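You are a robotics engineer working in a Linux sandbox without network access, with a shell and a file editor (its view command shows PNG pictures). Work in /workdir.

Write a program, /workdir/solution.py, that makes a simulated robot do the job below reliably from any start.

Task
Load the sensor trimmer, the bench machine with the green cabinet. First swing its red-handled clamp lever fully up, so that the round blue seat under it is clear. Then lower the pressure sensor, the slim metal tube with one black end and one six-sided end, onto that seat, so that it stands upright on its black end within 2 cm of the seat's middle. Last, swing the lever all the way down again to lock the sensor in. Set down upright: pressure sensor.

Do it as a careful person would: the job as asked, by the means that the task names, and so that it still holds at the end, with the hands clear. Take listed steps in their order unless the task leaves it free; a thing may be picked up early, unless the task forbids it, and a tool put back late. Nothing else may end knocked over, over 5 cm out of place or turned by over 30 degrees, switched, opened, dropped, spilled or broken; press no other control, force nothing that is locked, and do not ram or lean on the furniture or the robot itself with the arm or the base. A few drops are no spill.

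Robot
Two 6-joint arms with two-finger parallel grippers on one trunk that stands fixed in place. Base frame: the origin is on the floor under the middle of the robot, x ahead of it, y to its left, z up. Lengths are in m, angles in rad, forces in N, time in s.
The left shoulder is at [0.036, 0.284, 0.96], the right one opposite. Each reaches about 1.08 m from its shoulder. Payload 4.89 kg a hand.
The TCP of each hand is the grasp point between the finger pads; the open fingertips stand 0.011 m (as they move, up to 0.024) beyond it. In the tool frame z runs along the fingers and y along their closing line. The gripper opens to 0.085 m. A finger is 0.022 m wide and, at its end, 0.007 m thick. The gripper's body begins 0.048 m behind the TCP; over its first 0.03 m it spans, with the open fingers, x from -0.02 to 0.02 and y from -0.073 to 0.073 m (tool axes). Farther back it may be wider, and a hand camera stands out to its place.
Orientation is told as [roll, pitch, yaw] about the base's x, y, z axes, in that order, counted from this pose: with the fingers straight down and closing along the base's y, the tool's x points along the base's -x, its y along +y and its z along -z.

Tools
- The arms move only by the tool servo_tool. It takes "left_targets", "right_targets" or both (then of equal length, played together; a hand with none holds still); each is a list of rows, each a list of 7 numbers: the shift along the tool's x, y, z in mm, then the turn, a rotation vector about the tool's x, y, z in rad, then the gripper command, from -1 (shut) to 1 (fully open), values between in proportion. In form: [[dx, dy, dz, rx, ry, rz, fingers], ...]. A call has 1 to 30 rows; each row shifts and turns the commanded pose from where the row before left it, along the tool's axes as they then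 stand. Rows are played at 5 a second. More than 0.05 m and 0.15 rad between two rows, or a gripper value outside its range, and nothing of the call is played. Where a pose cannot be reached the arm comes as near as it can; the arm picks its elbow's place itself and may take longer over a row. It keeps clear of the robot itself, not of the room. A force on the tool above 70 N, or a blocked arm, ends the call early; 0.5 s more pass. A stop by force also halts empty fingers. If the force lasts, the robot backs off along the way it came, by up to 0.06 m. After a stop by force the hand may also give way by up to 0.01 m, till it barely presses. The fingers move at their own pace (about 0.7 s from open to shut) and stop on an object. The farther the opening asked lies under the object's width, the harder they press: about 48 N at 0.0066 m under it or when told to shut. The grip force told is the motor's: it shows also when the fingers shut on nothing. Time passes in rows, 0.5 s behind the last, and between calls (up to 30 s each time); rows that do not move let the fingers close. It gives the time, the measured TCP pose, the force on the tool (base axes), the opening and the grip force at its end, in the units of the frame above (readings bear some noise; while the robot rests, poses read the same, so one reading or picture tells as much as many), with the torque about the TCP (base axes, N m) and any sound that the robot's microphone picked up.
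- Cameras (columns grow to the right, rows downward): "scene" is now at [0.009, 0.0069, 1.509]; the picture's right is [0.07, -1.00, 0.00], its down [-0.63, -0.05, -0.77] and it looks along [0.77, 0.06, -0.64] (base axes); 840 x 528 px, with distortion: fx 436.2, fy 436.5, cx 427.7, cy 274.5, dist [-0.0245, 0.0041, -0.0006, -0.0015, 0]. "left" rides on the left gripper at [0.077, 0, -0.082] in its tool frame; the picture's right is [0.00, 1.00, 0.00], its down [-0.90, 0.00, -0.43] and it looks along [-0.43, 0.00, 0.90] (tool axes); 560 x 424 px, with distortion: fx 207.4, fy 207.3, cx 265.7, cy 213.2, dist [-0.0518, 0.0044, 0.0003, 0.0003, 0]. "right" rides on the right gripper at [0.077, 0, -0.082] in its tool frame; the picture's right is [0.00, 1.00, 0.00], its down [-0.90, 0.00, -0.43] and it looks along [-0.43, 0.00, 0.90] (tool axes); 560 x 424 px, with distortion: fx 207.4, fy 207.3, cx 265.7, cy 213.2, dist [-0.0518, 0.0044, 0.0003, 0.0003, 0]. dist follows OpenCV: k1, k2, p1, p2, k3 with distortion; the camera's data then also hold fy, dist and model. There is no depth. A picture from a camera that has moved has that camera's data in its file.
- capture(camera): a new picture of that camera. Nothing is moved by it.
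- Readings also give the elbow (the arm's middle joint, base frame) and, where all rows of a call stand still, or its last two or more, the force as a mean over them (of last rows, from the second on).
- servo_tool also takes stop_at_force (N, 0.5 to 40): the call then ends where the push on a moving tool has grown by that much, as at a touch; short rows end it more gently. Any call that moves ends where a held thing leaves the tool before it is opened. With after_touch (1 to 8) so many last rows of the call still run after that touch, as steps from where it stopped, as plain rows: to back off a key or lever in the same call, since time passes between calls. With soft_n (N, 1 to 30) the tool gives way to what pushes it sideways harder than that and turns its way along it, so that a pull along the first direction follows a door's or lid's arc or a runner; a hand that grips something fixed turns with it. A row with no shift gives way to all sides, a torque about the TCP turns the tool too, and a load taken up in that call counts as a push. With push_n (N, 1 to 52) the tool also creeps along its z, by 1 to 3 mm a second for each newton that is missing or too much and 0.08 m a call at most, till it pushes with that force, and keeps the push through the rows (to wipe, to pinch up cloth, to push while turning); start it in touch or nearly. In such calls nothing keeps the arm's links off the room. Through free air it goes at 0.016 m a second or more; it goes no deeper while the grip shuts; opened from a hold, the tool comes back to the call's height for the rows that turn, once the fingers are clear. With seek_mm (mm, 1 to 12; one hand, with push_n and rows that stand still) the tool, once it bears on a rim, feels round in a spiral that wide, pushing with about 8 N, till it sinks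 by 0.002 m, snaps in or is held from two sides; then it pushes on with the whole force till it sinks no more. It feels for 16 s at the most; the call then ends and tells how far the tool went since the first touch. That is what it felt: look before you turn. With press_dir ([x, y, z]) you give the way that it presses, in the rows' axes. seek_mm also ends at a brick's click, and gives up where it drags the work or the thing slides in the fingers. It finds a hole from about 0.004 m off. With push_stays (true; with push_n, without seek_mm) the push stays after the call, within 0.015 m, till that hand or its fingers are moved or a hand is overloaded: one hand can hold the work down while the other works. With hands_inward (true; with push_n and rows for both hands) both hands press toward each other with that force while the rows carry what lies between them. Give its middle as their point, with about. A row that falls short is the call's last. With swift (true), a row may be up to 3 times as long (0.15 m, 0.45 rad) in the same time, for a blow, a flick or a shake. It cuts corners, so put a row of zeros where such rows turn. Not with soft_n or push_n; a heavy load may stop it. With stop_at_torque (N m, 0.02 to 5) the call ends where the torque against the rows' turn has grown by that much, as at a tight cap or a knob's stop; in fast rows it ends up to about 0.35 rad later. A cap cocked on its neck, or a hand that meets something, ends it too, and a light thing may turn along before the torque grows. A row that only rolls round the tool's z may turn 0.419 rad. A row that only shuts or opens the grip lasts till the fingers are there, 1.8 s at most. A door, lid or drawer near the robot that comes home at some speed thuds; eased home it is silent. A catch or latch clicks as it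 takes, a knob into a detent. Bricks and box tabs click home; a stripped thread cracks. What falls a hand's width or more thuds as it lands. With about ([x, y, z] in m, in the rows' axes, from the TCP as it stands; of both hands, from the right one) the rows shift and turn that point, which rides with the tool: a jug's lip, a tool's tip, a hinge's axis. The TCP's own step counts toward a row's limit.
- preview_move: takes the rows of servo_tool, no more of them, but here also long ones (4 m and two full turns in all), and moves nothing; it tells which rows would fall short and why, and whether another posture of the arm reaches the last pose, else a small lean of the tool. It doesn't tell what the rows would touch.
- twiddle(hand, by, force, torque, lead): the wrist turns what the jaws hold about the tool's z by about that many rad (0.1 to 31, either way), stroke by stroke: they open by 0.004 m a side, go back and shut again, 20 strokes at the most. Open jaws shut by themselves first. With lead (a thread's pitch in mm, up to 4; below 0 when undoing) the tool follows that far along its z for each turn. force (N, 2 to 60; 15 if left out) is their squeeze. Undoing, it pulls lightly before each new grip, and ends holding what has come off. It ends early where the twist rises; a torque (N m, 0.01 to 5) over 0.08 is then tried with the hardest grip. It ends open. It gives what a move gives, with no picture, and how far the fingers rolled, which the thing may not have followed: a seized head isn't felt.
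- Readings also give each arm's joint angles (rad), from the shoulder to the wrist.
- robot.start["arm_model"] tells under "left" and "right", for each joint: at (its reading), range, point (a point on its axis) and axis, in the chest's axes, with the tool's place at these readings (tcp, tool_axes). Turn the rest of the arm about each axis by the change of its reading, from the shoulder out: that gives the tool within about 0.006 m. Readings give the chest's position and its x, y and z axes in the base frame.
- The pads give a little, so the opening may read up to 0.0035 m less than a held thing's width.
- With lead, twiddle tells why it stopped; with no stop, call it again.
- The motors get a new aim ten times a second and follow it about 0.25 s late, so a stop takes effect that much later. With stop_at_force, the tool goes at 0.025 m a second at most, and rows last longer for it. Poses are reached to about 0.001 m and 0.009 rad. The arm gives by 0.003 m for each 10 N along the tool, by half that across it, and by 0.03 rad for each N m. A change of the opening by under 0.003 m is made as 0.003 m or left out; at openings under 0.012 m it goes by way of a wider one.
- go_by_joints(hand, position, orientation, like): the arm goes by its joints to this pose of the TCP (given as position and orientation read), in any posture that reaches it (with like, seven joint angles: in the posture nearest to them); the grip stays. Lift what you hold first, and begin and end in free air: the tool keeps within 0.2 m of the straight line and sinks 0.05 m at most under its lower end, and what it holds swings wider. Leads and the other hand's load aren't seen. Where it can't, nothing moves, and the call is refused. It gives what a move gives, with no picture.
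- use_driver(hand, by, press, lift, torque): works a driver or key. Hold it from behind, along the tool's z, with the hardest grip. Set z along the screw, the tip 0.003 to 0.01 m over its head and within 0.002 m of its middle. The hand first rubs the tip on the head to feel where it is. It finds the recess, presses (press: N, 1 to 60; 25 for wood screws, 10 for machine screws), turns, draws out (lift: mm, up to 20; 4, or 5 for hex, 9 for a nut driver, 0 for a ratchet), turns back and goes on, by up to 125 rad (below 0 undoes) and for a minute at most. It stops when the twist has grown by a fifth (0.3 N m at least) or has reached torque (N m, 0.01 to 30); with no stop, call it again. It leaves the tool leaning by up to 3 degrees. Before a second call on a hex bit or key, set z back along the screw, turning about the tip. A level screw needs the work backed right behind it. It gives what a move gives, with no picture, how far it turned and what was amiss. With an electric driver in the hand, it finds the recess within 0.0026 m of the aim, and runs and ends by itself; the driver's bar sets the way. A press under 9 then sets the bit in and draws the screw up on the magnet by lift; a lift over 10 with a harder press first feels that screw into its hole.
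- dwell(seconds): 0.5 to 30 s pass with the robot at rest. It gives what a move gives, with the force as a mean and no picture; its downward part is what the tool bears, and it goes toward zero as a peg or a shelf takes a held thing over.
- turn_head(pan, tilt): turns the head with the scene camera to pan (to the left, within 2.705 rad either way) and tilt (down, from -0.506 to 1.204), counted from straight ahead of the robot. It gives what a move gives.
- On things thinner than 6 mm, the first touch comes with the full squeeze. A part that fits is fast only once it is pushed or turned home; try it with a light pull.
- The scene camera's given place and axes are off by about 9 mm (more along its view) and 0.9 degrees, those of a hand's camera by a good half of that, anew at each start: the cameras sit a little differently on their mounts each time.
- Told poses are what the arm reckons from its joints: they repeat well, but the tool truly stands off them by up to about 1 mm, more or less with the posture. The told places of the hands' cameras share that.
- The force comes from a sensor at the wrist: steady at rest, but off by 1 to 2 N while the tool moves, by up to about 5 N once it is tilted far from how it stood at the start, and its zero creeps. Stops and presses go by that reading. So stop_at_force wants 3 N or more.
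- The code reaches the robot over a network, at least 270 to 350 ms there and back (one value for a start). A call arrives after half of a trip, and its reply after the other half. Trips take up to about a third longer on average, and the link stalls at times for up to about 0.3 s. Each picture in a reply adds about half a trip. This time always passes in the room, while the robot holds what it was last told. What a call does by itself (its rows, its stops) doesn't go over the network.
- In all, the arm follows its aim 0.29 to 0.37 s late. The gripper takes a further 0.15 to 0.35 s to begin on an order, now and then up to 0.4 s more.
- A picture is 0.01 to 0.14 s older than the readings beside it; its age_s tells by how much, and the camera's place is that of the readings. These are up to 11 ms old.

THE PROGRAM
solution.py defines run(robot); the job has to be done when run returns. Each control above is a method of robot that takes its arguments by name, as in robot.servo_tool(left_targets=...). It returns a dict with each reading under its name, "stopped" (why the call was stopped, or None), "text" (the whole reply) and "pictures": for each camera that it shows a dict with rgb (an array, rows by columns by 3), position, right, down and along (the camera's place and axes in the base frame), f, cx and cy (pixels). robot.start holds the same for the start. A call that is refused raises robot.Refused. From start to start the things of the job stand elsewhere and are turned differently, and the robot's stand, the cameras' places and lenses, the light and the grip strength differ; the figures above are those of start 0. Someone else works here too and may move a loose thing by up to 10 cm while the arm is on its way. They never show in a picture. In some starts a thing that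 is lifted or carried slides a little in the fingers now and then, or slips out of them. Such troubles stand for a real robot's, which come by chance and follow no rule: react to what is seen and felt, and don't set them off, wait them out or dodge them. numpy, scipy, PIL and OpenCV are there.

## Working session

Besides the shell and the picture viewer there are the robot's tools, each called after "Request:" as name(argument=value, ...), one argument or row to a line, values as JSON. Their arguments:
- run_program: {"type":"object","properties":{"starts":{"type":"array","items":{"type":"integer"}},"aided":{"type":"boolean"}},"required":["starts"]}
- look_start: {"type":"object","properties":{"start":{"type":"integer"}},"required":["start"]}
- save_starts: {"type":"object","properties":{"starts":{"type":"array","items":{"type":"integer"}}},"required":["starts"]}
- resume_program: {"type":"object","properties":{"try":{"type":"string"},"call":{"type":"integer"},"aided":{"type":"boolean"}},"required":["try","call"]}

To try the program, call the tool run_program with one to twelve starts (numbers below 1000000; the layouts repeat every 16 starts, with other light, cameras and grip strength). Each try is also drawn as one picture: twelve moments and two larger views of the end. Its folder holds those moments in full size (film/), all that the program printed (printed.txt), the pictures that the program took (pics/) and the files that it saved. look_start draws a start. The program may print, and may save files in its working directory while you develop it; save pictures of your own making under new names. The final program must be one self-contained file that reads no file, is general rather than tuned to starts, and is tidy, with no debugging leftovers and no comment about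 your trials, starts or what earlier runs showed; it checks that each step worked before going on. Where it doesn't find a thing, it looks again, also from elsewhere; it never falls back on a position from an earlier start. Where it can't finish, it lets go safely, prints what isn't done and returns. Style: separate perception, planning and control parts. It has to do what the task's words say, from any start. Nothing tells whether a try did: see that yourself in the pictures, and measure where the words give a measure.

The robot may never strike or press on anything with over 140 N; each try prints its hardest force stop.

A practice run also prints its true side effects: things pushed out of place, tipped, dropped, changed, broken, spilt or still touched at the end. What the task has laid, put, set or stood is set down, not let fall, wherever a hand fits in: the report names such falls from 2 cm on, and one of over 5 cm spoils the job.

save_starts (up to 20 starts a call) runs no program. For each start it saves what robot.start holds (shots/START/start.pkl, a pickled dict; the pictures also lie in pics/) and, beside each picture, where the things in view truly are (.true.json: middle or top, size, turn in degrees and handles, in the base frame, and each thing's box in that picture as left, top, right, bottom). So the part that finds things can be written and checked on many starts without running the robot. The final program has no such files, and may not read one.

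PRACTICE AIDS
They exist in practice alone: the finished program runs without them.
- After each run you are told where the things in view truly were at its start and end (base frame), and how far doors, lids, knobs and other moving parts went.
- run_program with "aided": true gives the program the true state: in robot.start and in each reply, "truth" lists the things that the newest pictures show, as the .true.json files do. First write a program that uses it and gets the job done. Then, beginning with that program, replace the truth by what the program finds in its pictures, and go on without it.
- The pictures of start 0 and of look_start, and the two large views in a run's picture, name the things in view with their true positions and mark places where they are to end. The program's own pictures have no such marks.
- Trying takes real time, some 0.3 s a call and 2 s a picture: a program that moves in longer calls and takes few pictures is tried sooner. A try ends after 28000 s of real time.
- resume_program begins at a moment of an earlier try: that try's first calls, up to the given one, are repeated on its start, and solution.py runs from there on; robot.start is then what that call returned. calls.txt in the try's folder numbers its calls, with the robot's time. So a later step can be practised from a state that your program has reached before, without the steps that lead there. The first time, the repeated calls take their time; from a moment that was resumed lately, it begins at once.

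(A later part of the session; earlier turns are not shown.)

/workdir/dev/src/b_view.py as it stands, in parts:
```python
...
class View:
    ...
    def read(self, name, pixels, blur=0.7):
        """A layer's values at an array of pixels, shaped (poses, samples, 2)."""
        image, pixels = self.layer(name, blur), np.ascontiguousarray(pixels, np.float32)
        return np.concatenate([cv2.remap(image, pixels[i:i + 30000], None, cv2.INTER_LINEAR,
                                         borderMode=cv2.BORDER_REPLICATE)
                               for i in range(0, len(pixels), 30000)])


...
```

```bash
        hand.mount = find_mount([picture for picture, _, _ in shots])[0]
        planner.views = [View(picture, hand.mount).hide_fingers(pose, gap) for picture, pose, gap in shots]
        guess, _ = max((spot_machine(view) for view in planner.views[:3]), key=lambda found: found[1])
        planner.machine, score = fit_machine(planner.views, guess or planner.machine,
                                             [(3.0, [0.004, 0.004, 0.004, 2, 0]), (1.2, [0.001, 0.001, 0.001, 1, 0])])
        if score < 0.25:
            raise Failure("the trimmer's pose is not clear")

    def look_at_lever(self):
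        self.hand.opening = FULL_GAP
        self.hand.go(self.planner.way_to_see_lever())
        view = self.hand.look()
        self.planner.machine = replace(self.planner.machine, lever=lever_angle(view, self.planner.machine))
        return view

    def swing_lever(self, up):
        """Swings the lever until a picture shows it at its end; gives that picture."""
        for _ in range(3):
            try:
                self.lever.swing(up)
            except Failure as trouble:
                print(f"Trying again: {trouble}.")
                self.let_go()
            view = self.look_at_lever()
            angle = self.planner.machine.lever
            if angle > LEVER_OPEN - 4.0 if up else angle < 1.5:
                return view
        raise Failure(f"the lever stays at {angle:.0f} degrees")

    def load_sensor(self, hint):
        """Moves the sensor until a picture shows it upright in the middle of the seat."""
        for attempt in range(10):
            sensor = self.find_sensor(hint)
            off_centre = level_distance(sensor.foot, self.planner.machine.seat)
            if not sensor.lying and off_centre < (0.009 if attempt < 4 else 0.015):
                return sensor
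            self.sensor.last_place = sensor.middle
            try:
                self.sensor.bring_on(sensor)
            except Failure as trouble:
                print(f"Trying again: {trouble}.")
                self.let_go()
            hint = Sensor(self.sensor.last_place - UP * SENSOR_LENGTH / 2, UP)
        raise Failure("the sensor could not be stood on the seat")

    def find_sensor(self, hint):
        """The sensor, as a near view bears it out: first where it was last seen, then all over the bench."""
        self.hand.opening = FULL_GAP
        for place in (None, *SEARCH):
            if place:
                way = self.planner.way_to(self.planner.camera_at(*place))
                if not way:
                    continue
                self.hand.go(way)
                hint = find_sensor(self.hand.look(), self.planner.machine)
            for _ in range(3):
                way = hint and self.planner.way_to_see(hint.middle)
                if not way:
                    break
                self.hand.go(way)
                view = self.hand.look()
                self.planner.views.append(view)
                sensor = find_sensor(view, self.planner.machine)
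                if sensor and sensor.score > LIKELY and level_distance(sensor.middle, hint.middle) < 0.04:
                    return sensor
                hint = sensor
        raise Failure("the sensor is not to be found")

    def still_seated(self, view, sensor):
        seen = fit_resting(view, self.planner.machine, sensor)
        print("final", seen.score)
        return level_distance(seen.foot, self.planner.machine.seat) < 0.018 and seen.score > -6

    def let_go(self):
        """Sets down what the hand holds, opens it and takes it clear."""
        hand = self.hand
        if hand is None:
            return
        if self.sensor.held is not None:
            try:
                return self.sensor.set_down()
            except Failure:
                self.sensor.held = None
        if hand.gap < 0.006:
            hand.feel([hand.aim.shifted(0.04 * UP)], 15.0)
        hand.set_gap(max(hand.opening, 0.045))
        hand.aim = hand.pose
        hand.feel([hand.aim.backed(0.08)], 15.0)


def run(robot):
    job = Job(robot)
    try:
        job.do()
        print("Done: the sensor stands on the seat and the lever is down.")
    except (Failure, robot.Refused) as trouble:
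        job.let_go()
        print(f"Stopped: {trouble}. Not done: {'; '.join(job.undone) or 'take the hand further back'}.")
E
python3 - <<'E'
s=open('/workdir/dev/src/g_control.py').read()
s=s.replace('''        self.blocked_grips, self.regrips = 0, 0
''','''        self.last_place, self.blocked_grips, self.regrips = None, 0, 0
''')
s=s.replace('''    def check_hold(self):
        if self.hand.gap''','''    def check_hold(self):
        self.last_place = self.hand.pose.to_base(self.held.middle)
        if self.hand.gap''')
open('/workdir/dev/src/g_control.py','w').write(s)
E
cat > spy.py <<'E'


# ---- dev only: records calls, pictures and truth ----
import pickle as _pk, sys as _sys, time as _time, traceback as _tb
_real_run = run
_LOG = open('log.txt', 'w')
def _p(*a): print(*a, file=_LOG); _LOG.flush()
np.set_printoptions(precision=1, suppress=True, linewidth=200)
def _truth(rep, name):
    T = rep.get('truth') or []
    if isinstance(T, dict): T = T.get('things', [])
    return next((t for t in T if t['name'] == name), None)
class _Spy:
    def __init__(s, r):
        s.r = r; s.start = r.start; s.Refused = r.Refused; s.D = []; s.n = 0; s.S = _truth(r.start, 'pressure sensor'); s.L = _truth(r.start, 'sensor trimmer clamp lever'); s.last = r.start; s.job = None
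        s.N = np.array(s.L['pivot']) - [0.064, 0, 0.101] if s.L else None
    def where(s):
        return '/'.join(f.name for f in _tb.extract_stack()[:-2] if f.name not in ('run', 'do', '<module>', 'move', 'look', '_real_run'))[-46:]
    def note(s, r):
        s.n += 1; s.S = _truth(r, 'pressure sensor') or s.S; s.L = _truth(r, 'sensor trimmer clamp lever') or s.L
        return ('| L %.1f S %s %d' % (s.L['now'], (np.array(s.S['centre']) - s.N) * 1000, s.S['tilt'])) if s.N is not None and s.S else ''
    def servo_tool(s, **k):
        r = s.last = s.r.servo_tool(**k); h = 'left' if 'left_targets' in k else 'right'; t = s.note(r)
        _p(s.n, '%.0fs' % r['clock'], s.where(), len(k[h + '_targets']), np.array(r[h + '_position']) * 1000, 'F', np.array(r[h + '_wrist_force']), 'gap %.1f' % (r[h + '_finger_gap'] * 1000), r['stopped'] or '', r.get('heard', ''), t)
        return r
    def turn_head(s, **k): r = s.r.turn_head(**k); s.note(r); return r
    def capture(s, camera):
        r = s.r.capture(camera=camera); t = s.note(r); _p(s.n, 'capture', s.where(), t)
        if camera != 'scene':
            H = s.job.hands[camera]
            s.D.append(dict(n=s.n, tag=s.where(), pic=r['pictures'][camera], sensor=s.S, seen=_truth(r, 'pressure sensor') is not None, lever=s.L and s.L['now'], tool=(H.pose.position, H.pose.axes), gap=H.gap, N=s.N, hand=camera))
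        return r
def run(robot):
    spy = _Spy(robot); G = globals()
    def wrap(name, show):
        f = G[name]
        def g(*a, **k):
            t = _time.time(); r = f(*a, **k)
            if _sys._getframe(1).f_code.co_name != 'resting_candidates': _p('   ', name, show(r, *a), '%.1fs' % (_time.time() - t))
            return r
        G[name] = g
    def err(p, ref): return (p - np.array(ref)) * 1000 if ref is not None else p * 1000
    def sens(r, *a): return r and ('lying %.0f' % heading_of(r.axis) if r.lying else 'up', 'score %.1f' % r.score, 'err', err(r.middle, spy.S and spy.S['centre']))
    wrap('find_sensor', sens); wrap('fit_resting', sens); wrap('lever_angle', lambda r, *a: r)
    wrap('find_mount', lambda r, *a: (r[0][:3] * 1000, np.degrees(r[0][3:]), r[1]))
    for n in ('spot_machine', 'fit_machine'): wrap(n, lambda r, *a: r[0] and (err(r[0].seat, spy.N), 'yaw %.1f' % r[0].yaw, '%.2f' % r[1]))
    wrap('fit_held', lambda r, v, pose, h: ('score %.2f' % r.score, 'grip at %.1f' % (-r.foot @ r.axis * 1000), 'lean %.1f' % upright_lean(r), 'tilt %.1f' % r.in_base(pose).tilt, 'err', err(r.in_base(pose).middle, spy.S and spy.S['centre'])))
    init = Job.__init__
    def ji(self, r): init(self, r); spy.job = self
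    Job.__init__ = ji
    if 'meddle' in G: meddle(spy)
    try: _real_run(spy)
    except Exception: _p(_tb.format_exc()); raise
    finally:
        J = spy.job
        if J.planner: _pk.dump(dict(D=spy.D, mount=J.hand.mount, seat=J.planner.machine.seat, yaw=J.planner.machine.yaw), open('rec.pkl', 'wb'))
E
cat > build.sh <<'E'
#!/bin/sh
# build.sh [extra dev files]
cd /workdir/dev; cat src/*.py "$@" > /workdir/solution.py; python3 -m py_compile /workdir/solution.py && wc -l /workdir/solution.py
E
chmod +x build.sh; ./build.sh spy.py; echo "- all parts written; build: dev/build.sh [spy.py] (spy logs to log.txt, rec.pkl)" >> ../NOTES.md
```

```text
1437 /workdir/solution.py
```

Request:
run_program(
  starts=[0],
  aided=true,
)

```text
start 0: the program ran to its end; ended at 195 s after 89 calls; force stops 0; side effects: none; picture: runs/008_start0/film.png
truly, at the start (base frame, m): sensor trimmer clamp lever middle [0.816, -0.034, 0.947], turned to -0.0 degrees (shut 0.0, open 88.0); pressure sensor middle [0.583, 0.172, 0.853], turned -113.0 degrees; sensor trimmer nest top [0.84, -0.034, 0.85], turned 0.0 degrees; motor capacitor middle [0.552, 0.38, 0.86], turned -90.0 degrees; capacitor meter start button middle [0.73, 0.245, 0.849], slid to -0.0 (shut 0.0, open 0.005); capacitor meter discharge button middle [0.73, 0.31, 0.849], slid to -0.0 (shut 0.0, open 0.005); motor capacitor middle [0.552, 0.45, 0.86], turned -90.0 degrees
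truly, at the end (base frame, m): sensor trimmer clamp lever middle [0.816, -0.034, 0.948], turned to 0.2 degrees (shut 0.0, open 88.0); pressure sensor middle [0.837, -0.033, 0.883], turned -112.0 degrees; sensor trimmer start button middle [0.73, -0.275, 0.849], slid to -0.0 (shut 0.0, open 0.005); motor capacitor middle [0.552, 0.45, 0.86], turned -90.0 degrees; motor capacitor middle [0.552, 0.38, 0.86], turned -90.0 degrees; capacitor meter start button middle [0.73, 0.245, 0.849], slid to -0.0 (shut 0.0, open 0.005); sensor trimmer trim switch middle [0.85, -0.26, 0.856], turned to 0.0 degrees (shut 0.0, open 90.0); capacitor meter discharge button middle [0.73, 0.31, 0.849], slid to -0.0 (shut 0.0, open 0.005)
truly, parts that move: sensor trimmer clamp lever turns from 0 (shut) to 88 (open) degrees: -0 at the start, -0 to 88 on the way, 0.2 at the end; capacitor meter start button slides from 0 (shut) to 5 (open) mm: -0 at the start, -0 to -0 on the way, -0 at the end; capacitor meter discharge button slides from 0 (shut) to 5 (open) mm: -0 at the start, -0 to -0 on the way, -0 at the end; sensor trimmer start button slides from 0 (shut) to 5 (open) mm: -0 at the start, -0 to -0 on the way, -0 at the end; sensor trimmer trim switch turns from 0 (shut) to 90 (open) degrees: 0 at the start, 0 to 0 on the way, 0 at the end; sensor trimmer power switch turns from 0 (shut) to 90 (open) degrees: -0 at the start, -0 to -0 on the way, -0 at the end; capacitor meter power switch turns from 0 (shut) to 90 (open) degrees: -0 at the start, -0 to -0 on the way, -0 at the end; electrical bench capacitors drawer slides from 0 (shut) to 363 (open) mm: 0 at the start, 0 to 0 on the way, 0 at the end
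final 4.668437879160047
Done: the sensor stands on the seat and the lever is down.
```

```bash
cd /workdir; cat runs/008_start0/log.txt | cut -c1-190
```

```text
    spot_machine (array([ 4. ,  7.9, -8.9]), 'yaw 0.8', '0.40') 1.7s
1 4s _run_module_as_main/_run_code/survey/park/go 8 [ 379.7  459.7 1202.2] F [-0.3 -0.6 -0.6] gap 85.1   | L -0.0 S [-257.  206.    3.] 0
2 7s _run_module_as_main/_run_code/survey/go 11 [ 586.3   50.2 1086.1] F [ 0.4 -0.4  0.7] gap 85.1   | L -0.0 S [-257.  206.    3.] 0
3 capture _run_module_as_main/_run_code/survey | L -0.0 S [-257.  206.    3.] 0
    spot_machine (array([ 2.3, -7.3, -2.2]), 'yaw 0.0', '0.55') 0.8s
4 12s _run_module_as_main/_run_code/survey/go 9 [ 649.2 -181.6 1091.4] F [0.  0.1 0. ] gap 85.1   | L -0.0 S [-257.  206.    3.] 0
5 capture _run_module_as_main/_run_code/survey | L -0.0 S [-257.  206.    3.] 0
6 15s _run_module_as_main/_run_code/survey/go 10 [ 632.1   98.2 1059.9] F [ 0.6 -0.4  0.4] gap 85.1   | L -0.0 S [-257.  206.    3.] 0
7 capture _run_module_as_main/_run_code/survey | L -0.0 S [-257.  206.    3.] 0
8 18s _run_module_as_main/_run_code/survey/go 9 [ 705.1   20.6 1016.4] F [0.5 0.5 0.3] gap 85.1   | L -0.0 S [-257.  206.    3.] 0
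9 capture _run_module_as_main/_run_code/survey | L -0.0 S [-257.  206.    3.] 0
10 22s _run_module_as_main/_run_code/survey/go 10 [672.1 -41.5 999. ] F [0.5 0.1 0.7] gap 85.1   | L -0.0 S [-257.  206.    3.] 0
11 capture _run_module_as_main/_run_code/survey | L -0.0 S [-257.  206.    3.] 0
12 25s _run_module_as_main/_run_code/survey/go 10 [ 705.  -103.5 1017.3] F [0.  0.4 0.1] gap 85.1   | L -0.0 S [-257.  206.    3.] 0
13 capture _run_module_as_main/_run_code/survey | L -0.0 S [-257.  206.    3.] 0
14 29s _run_module_as_main/_run_code/survey/go 9 [654.4 -40.9 994.4] F [ 0.6  0.5 -0.3] gap 85.1   | L -0.0 S [-257.  206.    3.] 0
15 capture _run_module_as_main/_run_code/survey | L -0.0 S [-257.  206.    3.] 0
    find_mount (array([ 6.7, -2.1,  1. ]), array([-0.3,  0. , -0.3]), 556) 1.3s
    spot_machine (array([ 2.6,  0.4, -2.5]), 'yaw 0.5', '0.56') 0.8s
    spot_machine (array([-1. , -0.2, -0.3]), 'yaw 0.0', '0.49') 2.0s
    spot_machine (array([ 2.2, -0.8, -2.5]), 'yaw 0.5', '0.27') 0.6s
    fit_machine (array([-0.3,  0.3, -0.6]), 'yaw 0.1', '0.57') 0.5s
    find_sensor ('up', 'score 3.0', 'err', array([-0.7,  1. , -0.6])) 3.0s
16 40s _module_as_main/_run_code/swing_lever/swing/go 4 [ 690.   -34.4 1001.6] F [ 0.1  0.6 -0.9] gap 41.9   | L -0.0 S [-257.  206.    3.] 0
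17 44s _as_main/_run_code/swing_lever/swing/grip/feel 17 [752.5 -34.5 950.6] F [ 0.4  1.2 -1.1] gap 41.9   | L -0.0 S [-257.  206.    3.] 0
18 46s _main/_run_code/swing_lever/swing/grip/set_gap 1 [752.4 -34.  950.5] F [-0.1  2.1 -0.5] gap 21.5   | L 0.0 S [-257.  206.    3.] 0
19 50s run_module_as_main/_run_code/swing_lever/swing 11 [ 771.3  -34.  1024.6] F [-5.1  0.6 -3.2] gap 21.5   | L 28.9 S [-257.  206.    3.] 0
20 52s le_as_main/_run_code/swing_lever/swing/set_gap 1 [ 771.3  -34.  1024.7] F [ 0.7  0.  -0.3] gap 41.9   | L 28.9 S [-257.  206.    3.] 0
21 55s _as_main/_run_code/swing_lever/swing/grip/feel 9 [ 772.4  -33.9 1026.5] F [ 0.2  0.6 -1.4] gap 41.9   | L 28.9 S [-257.  206.    3.] 0
22 57s _main/_run_code/swing_lever/swing/grip/set_gap 1 [ 772.5  -33.9 1026.3] F [ 0.  -0.5 -1.4] gap 22.1   | L 28.9 S [-257.  206.    3.] 0
23 60s run_module_as_main/_run_code/swing_lever/swing 11 [ 827.3  -33.7 1081.7] F [-2.7  1.1 -3.2] gap 22.1   | L 58.6 S [-257.  206.    3.] 0
24 63s le_as_main/_run_code/swing_lever/swing/set_gap 1 [ 827.4  -33.7 1081.8] F [ 0.3  0.7 -0.3] gap 42.2   | L 58.7 S [-257.  206.    3.] 0
25 65s _as_main/_run_code/swing_lever/swing/grip/feel 7 [ 827.7  -34.  1082.8] F [ 0.2  1.4 -1.9] gap 42.2   | L 58.7 S [-257.  206.    3.] 0
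26 67s _main/_run_code/swing_lever/swing/grip/set_gap 1 [ 827.7  -33.9 1082.5] F [ 0.2  1.5 -1.7] gap 21.5   | L 58.6 S [-257.  206.    3.] 0
27 70s run_module_as_main/_run_code/swing_lever/swing 10 [ 897.6  -34.  1103. ] F [-2.3  1.2 -0.1] gap 21.5   | L 86.3 S [-257.  206.    3.] 0
28 71s _main/_run_code/swing_lever/swing/push_to_stop 1 [ 901.8  -34.  1102.9] F [-3.  -0.6  0.1] gap 21.5   | L 87.9 S [-257.  206.    3.] 0
29 72s _main/_run_code/swing_lever/swing/push_to_stop 1 [ 902.4  -33.9 1102.9] F [-14.3  -3.5  -3.1] gap 21.5   | L 88.0 S [-257.  206.    3.] 0
30 74s le_as_main/_run_code/swing_lever/swing/set_gap 1 [ 902.4  -33.9 1102.9] F [ 0.3  0.4 -0.8] gap 41.6   | L 88.0 S [-257.  206.    3.] 0
31 76s _module_as_main/_run_code/swing_lever/swing/go 3 [ 846.4  -34.1 1154.8] F [ 0.7  0.6 -1.2] gap 41.6   | L 88.0 S [-257.  206.    3.] 0
32 80s as_main/_run_code/swing_lever/look_at_lever/go 8 [ 697.2 -127.8 1079.8] F [ 0.6  1.  -0.8] gap 85.1   | L 88.0 S [-257.  206.    3.] 0
33 capture le_as_main/_run_code/swing_lever/look_at_lever | L 88.0 S [-257.  206.    3.] 0
    lever_angle 88.0 0.0s
34 83s e_as_main/_run_code/load_sensor/find_sensor/go 11 [540.9 173.2 977.6] F [0.8 0.  0.1] gap 85.1   | L 88.0 S [-257.  206.    3.] 0
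35 capture dule_as_main/_run_code/load_sensor/find_sensor | L 88.0 S [-257.  206.    3.] 0
    find_sensor ('up', 'score 8.7', 'err', array([ 0.8,  0. , -0.6])) 0.4s
36 87s as_main/_run_code/load_sensor/bring_on/take/go 4 [526.9 171.8 937.3] F [ 0.7  0.4 -0.2] gap 60.1   | L 88.0 S [-257.  206.    3.] 0
37 capture le_as_main/_run_code/load_sensor/bring_on/take | L 88.0 S [-257.  206.    3.] 0
    fit_resting ('up', 'score 8.9', 'err', array([ 2.3, -0.2, -0.6])) 0.1s
38 91s _main/_run_code/load_sensor/bring_on/take/feel 11 [557.2 172.1 896.6] F [0.1 0.4 0.3] gap 60.1   | L 88.0 S [-257.  206.    3.] 0
39 capture le_as_main/_run_code/load_sensor/bring_on/take | L 88.0 S [-257.  206.    3.] 0
    fit_resting ('up', 'score 7.9', 'err', array([ 2. ,  0.3, -0.6])) 0.1s
40 94s _main/_run_code/load_sensor/bring_on/take/feel 10 [585.4 172.9 855.5] F [ 0.5  0.1 -0.2] gap 60.1   | L 88.0 S [-257.  206.    3.] 0
41 capture le_as_main/_run_code/load_sensor/bring_on/take | L 88.0 S [-257.  206.    3.] 0
    fit_resting ('up', 'score 3.2', 'err', array([ 2.8,  0. , -0.6])) 0.0s
42 97s in/_run_code/load_sensor/bring_on/take/set_gap 1 [585.4 172.9 855.6] F [0.7 0.1 0.1] gap 24.1   | L 88.0 S [-257.  207.    3.] 0
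43 99s le_as_main/_run_code/load_sensor/bring_on/feel 5 [584.3 172.6 874.7] F [ 0.9  0.3 -1.3] gap 24.1   | L 88.0 S [-258.  206.   22.] 0
44 capture n_code/load_sensor/bring_on/carry/look_at_hold | L 88.0 S [-258.  206.   23.] 0
    fit_held ('score 6.51', 'grip at 33.4', 'lean 34.6', 'tilt 0.4', 'err', array([-0.8,  0.8,  1.2])) 0.3s
45 104s _code/load_sensor/bring_on/carry/carry_to/feel 14 [600.8 112.6 872.4] F [ 0.4  0.8 -0.7] gap 24.1   | L 88.0 S [-242.  148.   20.] 0
46 capture n_code/load_sensor/bring_on/carry/look_at_hold | L 88.0 S [-242.  148.   20.] 0
    fit_held ('score 6.61', 'grip at 34.7', 'lean 35.1', 'tilt 0.6', 'err', array([ 0.9, -0.4,  0.7])) 0.4s
47 108s _code/load_sensor/bring_on/carry/carry_to/feel 13 [613.3  55.4 874.4] F [ 0.4  0.5 -1.1] gap 24.1   | L 88.0 S [-229.   89.   22.] 0
48 capture n_code/load_sensor/bring_on/carry/look_at_hold | L 88.0 S [-229.   89.   22.] 0
    fit_held ('score 6.50', 'grip at 34.4', 'lean 34.6', 'tilt 0.7', 'err', array([0.7, 0.7, 0.9])) 0.4s
49 113s _code/load_sensor/bring_on/carry/carry_to/feel 14 [625.9  -3.5 874.6] F [ 0.5  0.6 -1. ] gap 24.1   | L 88.0 S [-216.   30.   22.] 0
50 capture n_code/load_sensor/bring_on/carry/look_at_hold | L 88.0 S [-216.   30.   22.] 0
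    fit_held ('score 6.08', 'grip at 34.9', 'lean 34.6', 'tilt 0.3', 'err', array([0.8, 1. , 0.7])) 0.3s
51 118s _code/load_sensor/bring_on/carry/carry_to/feel 20 [698.3 -18.7 897.8] F [ 0.2  0.1 -1.3] gap 24.1   | L 88.0 S [-144.   15.   45.] 0
52 capture n_code/load_sensor/bring_on/carry/look_at_hold | L 88.0 S [-144.   15.   45.] 0
    fit_held ('score 6.60', 'grip at 34.7', 'lean 35.1', 'tilt 0.4', 'err', array([1.2, 0.8, 1.1])) 0.4s
53 124s _code/load_sensor/bring_on/carry/carry_to/feel 16 [770.7 -33.6 897.7] F [ 0.2  0.4 -0.9] gap 24.1   | L 88.0 S [-72.   0.  45.] 0
54 capture n_code/load_sensor/bring_on/carry/look_at_hold | L 88.0 S [-72.   0.  45.] 0
    fit_held ('score 6.36', 'grip at 34.7', 'lean 34.1', 'tilt 1.2', 'err', array([1.6, 1.1, 1. ])) 0.3s
55 128s _code/load_sensor/bring_on/carry/carry_to/feel 16 [841.2 -32.9 905.2] F [ 0.5  0.6 -1.1] gap 24.1   | L 88.0 S [-1.  1. 53.] 1
56 capture n_code/load_sensor/bring_on/carry/look_at_hold | L 88.0 S [-1.  1. 53.] 1
    fit_held ('score 5.88', 'grip at 35.7', 'lean 35.1', 'tilt 0.9', 'err', array([ 2.1,  0.6, -0.5])) 0.3s
57 131s _code/load_sensor/bring_on/carry/carry_to/feel 2 [840.2 -33.  906.7] F [ 0.5  0.2 -1.2] gap 24.1   | L 88.0 S [-2.  1. 54.] 0
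58 134s n/_run_code/load_sensor/bring_on/set_down/feel 11 [839.9 -33.4 885.6] F [0.8 0.3 0.2] gap 24.1 stopped in row 10 (right hand): the force on the tool changed by as much as was asked; 
59 136s run_code/load_sensor/bring_on/set_down/set_gap 1 [839.8 -33.4 885.6] F [ 0.3  0.4 -0.3] gap 52.5   | L 88.0 S [-3.  1. 33.] 0
60 138s ain/_run_code/load_sensor/bring_on/set_down/go 6 [793.5 -33.2 950.2] F [ 0.4  0.3 -0.6] gap 52.5   | L 88.0 S [-3.  1. 33.] 0
61 140s e_as_main/_run_code/load_sensor/find_sensor/go 4 [ 798.4  -32.7 1007.6] F [ 0.5  0.3 -0.5] gap 85.1   | L 88.0 S [-3.  1. 33.] 0
62 capture dule_as_main/_run_code/load_sensor/find_sensor | L 88.0 S [-3.  1. 33.] 0
    find_sensor ('up', 'score 8.7', 'err', array([ 1. ,  0.3, -0.6])) 0.3s
63 143s _module_as_main/_run_code/swing_lever/swing/go 7 [ 835.9  -34.  1151.5] F [ 0.3  0.7 -1. ] gap 41.9   | L 88.0 S [-3.  1. 33.] 0
64 148s _as_main/_run_code/swing_lever/swing/grip/feel 16 [ 898.5  -33.  1101.9] F [ 0.3  0.8 -1. ] gap 41.9   | L 88.0 S [-3.  1. 33.] 0
65 149s _main/_run_code/swing_lever/swing/grip/set_gap 1 [ 898.8  -33.8 1101.7] F [-0.3 -1.8 -0.4] gap 21.5   | L 88.0 S [-3.  1. 33.] 0
66 152s run_module_as_main/_run_code/swing_lever/swing 10 [ 829.   -34.  1081.9] F [ 4.5 -0.3 -1.6] gap 21.5   | L 60.2 S [-3.  1. 33.] 0
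67 154s le_as_main/_run_code/swing_lever/swing/set_gap 1 [ 828.9  -34.  1081.9] F [ 0.8  1.6 -2. ] gap 41.9   | L 60.1 S [-3.  1. 33.] 0
68 157s _as_main/_run_code/swing_lever/swing/grip/feel 7 [ 827.1  -33.6 1082. ] F [ 0.7 -0.1 -0.5] gap 41.9   | L 60.1 S [-3.  1. 33.] 0
69 159s _main/_run_code/swing_lever/swing/grip/set_gap 1 [ 827.3  -34.  1082.2] F [ 1.2 -2.2 -0.6] gap 22.1   | L 60.1 S [-3.  1. 33.] 0
70 162s run_module_as_main/_run_code/swing_lever/swing 11 [ 772.   -34.2 1027. ] F [ 2.   2.  -0.4] gap 22.1   | L 30.4 S [-3.  1. 33.] 0
71 164s le_as_main/_run_code/swing_lever/swing/set_gap 1 [ 771.7  -34.  1025.8] F [ 0.5  1.3 -1.9] gap 42.2   | L 30.2 S [-3.  1. 33.] 0
72 167s _as_main/_run_code/swing_lever/swing/grip/feel 9 [ 771.8  -33.7 1026. ] F [ 0.6  0.3 -0.2] gap 42.2   | L 30.2 S [-3.  1. 33.] 0
73 169s _main/_run_code/swing_lever/swing/grip/set_gap 1 [ 771.6  -34.  1026. ] F [0.5 0.1 0.2] gap 21.5   | L 30.1 S [-3.  1. 33.] 0
74 172s run_module_as_main/_run_code/swing_lever/swing 9 [751.7 -33.7 960.9] F [0.9 1.6 0. ] gap 21.5   | L 4.4 S [-3.  1. 33.] 0
75 173s dule_as_main/_run_code/swing_lever/swing/latch 1 [751.5 -34.  955.9] F [0.  1.  0.5] gap 21.5   | L 2.4 S [-3.  1. 33.] 0
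76 174s dule_as_main/_run_code/swing_lever/swing/latch 1 [751.7 -34.1 955.2] F [1.2 0.8 5.4] gap 21.5   | L 2.3 S [-3.  1. 33.] 0
77 175s dule_as_main/_run_code/swing_lever/swing/latch 1 [751.7 -34.1 954.7] F [1.6 1.  8.7] gap 21.5   | L 2.2 S [-3.  1. 33.] 0
78 176s dule_as_main/_run_code/swing_lever/swing/latch 1 [751.7 -33.8 954.7] F [ 0.7 -0.1 11.6] gap 21.5   | L 2.1 S [-3.  1. 33.] 0
79 178s dule_as_main/_run_code/swing_lever/swing/latch 1 [751.7 -33.8 954.3] F [ 1.  -0.4 16.8] gap 21.5   | L 1.9 S [-3.  1. 33.] 0
80 179s dule_as_main/_run_code/swing_lever/swing/latch 1 [751.6 -34.  953.8] F [ 0.7  0.5 20.6] gap 21.5   | L 1.8 S [-3.  1. 33.] 0
81 180s dule_as_main/_run_code/swing_lever/swing/latch 1 [751.6 -34.  953.5] F [ 0.4  0.  23.3] gap 21.5   | L 1.7 S [-3.  1. 33.] 0
82 181s dule_as_main/_run_code/swing_lever/swing/latch 1 [751.6 -34.  953. ] F [ 0.8 -0.6 28.4] gap 21.5   | L 1.6 S [-3.  1. 33.] 0
83 182s dule_as_main/_run_code/swing_lever/swing/latch 1 [751.4 -33.9 950.3] F [-2.7 -2.1 27.5] gap 21.5  click | L 0.6 S [-3.  1. 33.] 0
84 184s dule_as_main/_run_code/swing_lever/swing/latch 1 [751.4 -33.9 950.2] F [-0.2 -1.   3.9] gap 21.5   | L 0.6 S [-3.  1. 33.] 0
85 186s le_as_main/_run_code/swing_lever/swing/set_gap 1 [751.4 -33.8 950.1] F [-0.1  0.3 -1.3] gap 41.9   | L 0.2 S [-3.  1. 33.] 0
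86 188s _module_as_main/_run_code/swing_lever/swing/go 2 [688.9 -34.8 997. ] F [ 0.5  1.1 -1.4] gap 41.9   | L 0.2 S [-3.  1. 33.] 0
87 191s as_main/_run_code/swing_lever/look_at_lever/go 8 [ 696.8 -128.4 1079.2] F [ 0.1  1.2 -1.8] gap 85.1   | L 0.2 S [-3.  1. 33.] 0
88 capture le_as_main/_run_code/swing_lever/look_at_lever | L 0.2 S [-3.  1. 33.] 0
    lever_angle 0.5 0.0s
    fit_resting ('up', 'score 4.7', 'err', array([-0.5, -0.7, -0.6])) 0.1s
89 195s _run_module_as_main/_run_code/go 10 [ 579.5  -35.3 1089. ] F [ 0.2  0.4 -0.3] gap 85.1   | L 0.2 S [-3.  1. 33.] 0
```

View /workdir/runs/008_start0/film.png

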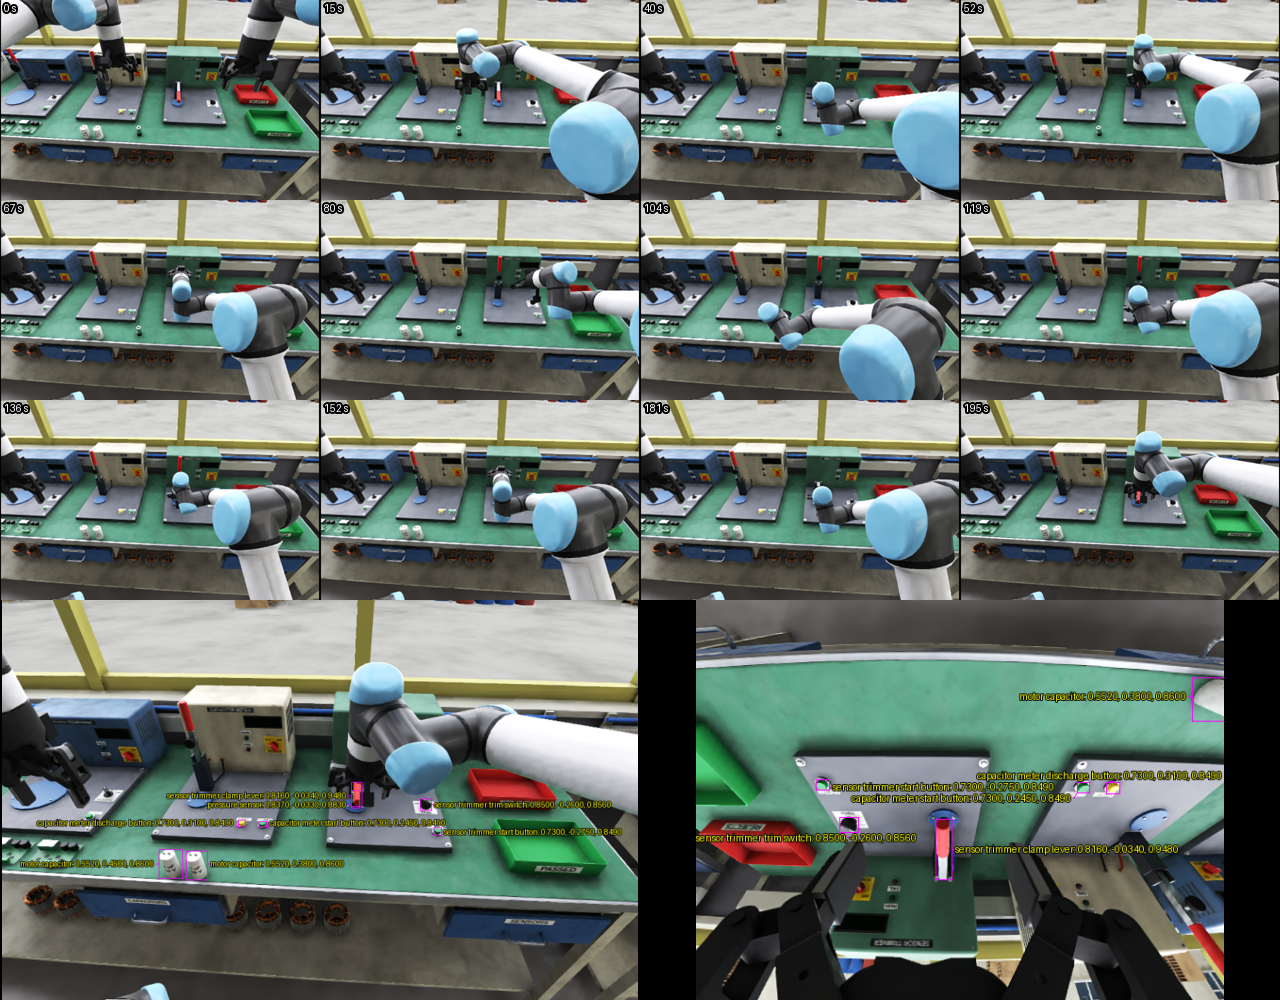

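```bash
cd /workdir
cd dev; python3 - <<'E'
s=open('spy.py').read()
s=s.replace("('run', 'do', '<module>', 'move', 'look', '_real_run'))[-46:]","('run', 'do', '<module>', 'move', 'look', '_real_run', '_run_code', '_run_module_as_main', 'load_sensor', 'swing_lever', 'bring_on'))[-36:]")
s=s.replace("r['stopped'] or '', r.get","(r['stopped'] or '')[28:75], r.get")
open('spy.py','w').write(s)
E
./build.sh spy.py
```

```text
1437 /workdir/solution.py
```

Request:
run_program(
  starts=[6,14,3,15],
  aided=true,
)

```text
start 6: the program ran to its end; ended at 206 s after 93 calls; force stops 0; side effects: none; picture: runs/009_start6/film.png
truly, at the start (base frame, m): sensor trimmer clamp lever middle [0.866, -0.034, 0.947], turned to -0.0 degrees (shut 0.0, open 88.0); pressure sensor middle [0.614, -0.282, 0.853], turned 4.0 degrees; sensor trimmer nest top [0.89, -0.034, 0.85], turned 0.0 degrees
truly, at the end (base frame, m): sensor trimmer clamp lever middle [0.866, -0.034, 0.948], turned to 0.2 degrees (shut 0.0, open 88.0); pressure sensor middle [0.885, -0.034, 0.883], turned -24.0 degrees; sensor trimmer nest top [0.89, -0.034, 0.85], turned 0.0 degrees; sensor trimmer start button middle [0.78, -0.275, 0.849], slid to -0.0 (shut 0.0, open 0.005); motor capacitor middle [0.64, 0.264, 0.86], turned -90.0 degrees; capacitor meter start button middle [0.78, 0.245, 0.849], slid to -0.0 (shut 0.0, open 0.005); sensor trimmer trim switch middle [0.9, -0.26, 0.856], turned to 0.0 degrees (shut 0.0, open 90.0); motor capacitor middle [0.64, 0.334, 0.86], turned -90.0 degrees; capacitor meter discharge button middle [0.78, 0.31, 0.849], slid to -0.0 (shut 0.0, open 0.005)
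truly, parts that move: sensor trimmer clamp lever turns from 0 (shut) to 88 (open) degrees: -0 at the start, -0 to 88 on the way, 0.2 at the end; capacitor meter start button slides from 0 (shut) to 5 (open) mm: -0 at the start, -0 to -0 on the way, -0 at the end; capacitor meter discharge button slides from 0 (shut) to 5 (open) mm: -0 at the start, -0 to -0 on the way, -0 at the end; sensor trimmer start button slides from 0 (shut) to 5 (open) mm: -0 at the start, -0 to -0 on the way, -0 at the end; sensor trimmer trim switch turns from 0 (shut) to 90 (open) degrees: 0 at the start, 0 to 0 on the way, 0 at the end; sensor trimmer power switch turns from 0 (shut) to 90 (open) degrees: -0 at the start, -0 to -0 on the way, -0 at the end; capacitor meter power switch turns from 0 (shut) to 90 (open) degrees: -0 at the start, -0 to -0 on the way, -0 at the end; electrical bench sensors drawer slides from 0 (shut) to 363 (open) mm: 0 at the start, 0 to 0 on the way, 0 at the end
final 4.205155543982981
Done: the sensor stands on the seat and the lever is down.

start 14: the program ran to its end; ended at 162 s after 74 calls; force stops 0; side effects: test sensor tipped; picture: runs/009_start14/film.png
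truly, at the start (base frame, m): sensor trimmer clamp lever middle [0.816, 0.016, 0.947], turned to -0.0 degrees (shut 0.0, open 88.0); pressure sensor middle [0.64, -0.113, 0.853], turned -22.0 degrees; sensor trimmer nest top [0.84, 0.016, 0.85], turned 0.0 degrees; motor capacitor middle [0.59, 0.26, 0.86], turned -90.0 degrees; motor capacitor middle [0.59, 0.33, 0.86], turned -90.0 degrees
truly, at the end (base frame, m): sensor trimmer clamp lever middle [0.897, 0.016, 1.039], turned to 87.5 degrees (shut 0.0, open 88.0); pressure sensor middle [0.821, 0.009, 0.862], turned -82.0 degrees; sensor trimmer nest top [0.84, 0.016, 0.85], turned 0.0 degrees; sensor trimmer trim switch middle [0.85, -0.21, 0.856], turned to 0.0 degrees (shut 0.0, open 90.0); sensor trimmer start button middle [0.73, -0.225, 0.849], slid to -0.0 (shut 0.0, open 0.005); sensor trimmer power switch middle [1.016, -0.215, 0.941], turned to -0.0 degrees (shut 0.0, open 90.0); capacitor meter start button middle [0.73, 0.295, 0.849], slid to -0.0 (shut 0.0, open 0.005); capacitor meter power switch middle [1.016, 0.305, 0.955], turned to -0.0 degrees (shut 0.0, open 90.0); motor capacitor middle [0.59, 0.26, 0.86], turned -90.0 degrees; capacitor meter discharge button middle [0.73, 0.36, 0.849], slid to -0.0 (shut 0.0, open 0.005); motor capacitor middle [0.59, 0.33, 0.86], turned -90.0 degrees
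truly, parts that move: sensor trimmer clamp lever turns from 0 (shut) to 88 (open) degrees: -0 at the start, -0 to 88 on the way, 87.5 at the end; capacitor meter start button slides from 0 (shut) to 5 (open) mm: -0 at the start, -0 to -0 on the way, -0 at the end; capacitor meter discharge button slides from 0 (shut) to 5 (open) mm: -0 at the start, -0 to -0 on the way, -0 at the end; sensor trimmer start button slides from 0 (shut) to 5 (open) mm: -0 at the start, -0 to -0 on the way, -0 at the end; sensor trimmer trim switch turns from 0 (shut) to 90 (open) degrees: 0 at the start, 0 to 0 on the way, 0 at the end; sensor trimmer power switch turns from 0 (shut) to 90 (open) degrees: -0 at the start, -0 to -0 on the way, -0 at the end; capacitor meter power switch turns from 0 (shut) to 90 (open) degrees: -0 at the start, -0 to -0 on the way, -0 at the end; electrical bench sensors drawer slides from 0 (shut) to 363 (open) mm: 0 at the start, 0 to 0 on the way, 0 at the end
Trying again: the fingers met something at the sensor.
Stopped: the sensor is not to be found. Not done: stand the sensor on the seat; swing the lever down.

start 3: the program ran to its end; ended at 389 s after 178 calls; force stops 0; side effects: none; picture: runs/009_start3/film.png
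truly, at the start (base frame, m): sensor trimmer clamp lever middle [0.866, 0.066, 0.947], turned to -0.0 degrees (shut 0.0, open 88.0); pressure sensor middle [0.611, -0.162, 0.853], turned 108.0 degrees; sensor trimmer nest top [0.89, 0.066, 0.85], turned 0.0 degrees
truly, at the end (base frame, m): sensor trimmer clamp lever middle [0.866, 0.066, 0.948], turned to 0.2 degrees (shut 0.0, open 88.0); pressure sensor middle [0.887, 0.063, 0.883], turned -113.0 degrees; sensor trimmer nest top [0.89, 0.066, 0.85], turned 0.0 degrees; sensor trimmer start button middle [0.78, -0.175, 0.849], slid to -0.0 (shut 0.0, open 0.005); motor capacitor middle [0.64, 0.384, 0.86], turned -90.0 degrees; capacitor meter start button middle [0.78, 0.345, 0.849], slid to -0.0 (shut 0.0, open 0.005); sensor trimmer trim switch middle [0.9, -0.16, 0.856], turned to 0.0 degrees (shut 0.0, open 90.0); capacitor meter discharge button middle [0.78, 0.41, 0.849], slid to -0.0 (shut 0.0, open 0.005)
truly, parts that move: sensor trimmer clamp lever turns from 0 (shut) to 88 (open) degrees: -0 at the start, -0 to 88 on the way, 0.2 at the end; capacitor meter start button slides from 0 (shut) to 5 (open) mm: -0 at the start, -0 to -0 on the way, -0 at the end; capacitor meter discharge button slides from 0 (shut) to 5 (open) mm: -0 at the start, -0 to -0 on the way, -0 at the end; sensor trimmer start button slides from 0 (shut) to 5 (open) mm: -0 at the start, -0 to -0 on the way, -0 at the end; sensor trimmer trim switch turns from 0 (shut) to 90 (open) degrees: 0 at the start, 0 to 0 on the way, 0 at the end; sensor trimmer power switch turns from 0 (shut) to 90 (open) degrees: -0 at the start, -0 to -0 on the way, -0 at the end; capacitor meter power switch turns from 0 (shut) to 90 (open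) degrees: -0 at the start, -0 to -0 on the way, -0 at the end; electrical bench sensors drawer slides from 0 (shut) to 363 (open) mm: 0 at the start, 0 to 0 on the way, 0 at the end
Trying again: the sensor is not in the fingers.
Trying again: the sensor is no longer where it was.
final 5.045281350612642
Done: the sensor stands on the seat and the lever is down.

start 15: the program ran to its end; ended at 214 s after 100 calls; force stops 0; side effects: none; picture: runs/009_start15/film.png
truly, at the start (base frame, m): sensor trimmer clamp lever middle [0.866, 0.066, 0.947], turned to -0.0 degrees (shut 0.0, open 88.0); pressure sensor middle [0.704, 0.067, 0.853], turned 109.0 degrees; sensor trimmer nest top [0.89, 0.066, 0.85], turned 0.0 degrees
truly, at the end (base frame, m): sensor trimmer clamp lever middle [0.866, 0.066, 0.948], turned to 0.2 degrees (shut 0.0, open 88.0); pressure sensor middle [0.889, 0.066, 0.883], turned 111.0 degrees; sensor trimmer nest top [0.89, 0.066, 0.85], turned 0.0 degrees; motor capacitor middle [0.64, 0.335, 0.86], turned -90.0 degrees; sensor trimmer start button middle [0.78, -0.175, 0.849], slid to -0.0 (shut 0.0, open 0.005); capacitor meter start button middle [0.78, 0.345, 0.849], slid to -0.0 (shut 0.0, open 0.005); motor capacitor middle [0.64, 0.405, 0.86], turned -90.0 degrees; sensor trimmer trim switch middle [0.9, -0.16, 0.856], turned to 0.0 degrees (shut 0.0, open 90.0); capacitor meter discharge button middle [0.78, 0.41, 0.849], slid to -0.0 (shut 0.0, open 0.005)
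truly, parts that move: sensor trimmer clamp lever turns from 0 (shut) to 88 (open) degrees: -0 at the start, -0 to 88 on the way, 0.2 at the end; capacitor meter start button slides from 0 (shut) to 5 (open) mm: -0 at the start, -0 to -0 on the way, -0 at the end; capacitor meter discharge button slides from 0 (shut) to 5 (open) mm: -0 at the start, -0 to -0 on the way, -0 at the end; sensor trimmer start button slides from 0 (shut) to 5 (open) mm: -0 at the start, -0 to -0 on the way, -0 at the end; sensor trimmer trim switch turns from 0 (shut) to 90 (open) degrees: 0 at the start, 0 to 0 on the way, 0 at the end; sensor trimmer power switch turns from 0 (shut) to 90 (open) degrees: -0 at the start, -0 to -0 on the way, -0 at the end; capacitor meter power switch turns from 0 (shut) to 90 (open) degrees: -0 at the start, -0 to -0 on the way, -0 at the end
Trying again: the sensor is not in the fingers.
final 0.5108850982971482
Done: the sensor stands on the seat and the lever is down.
```

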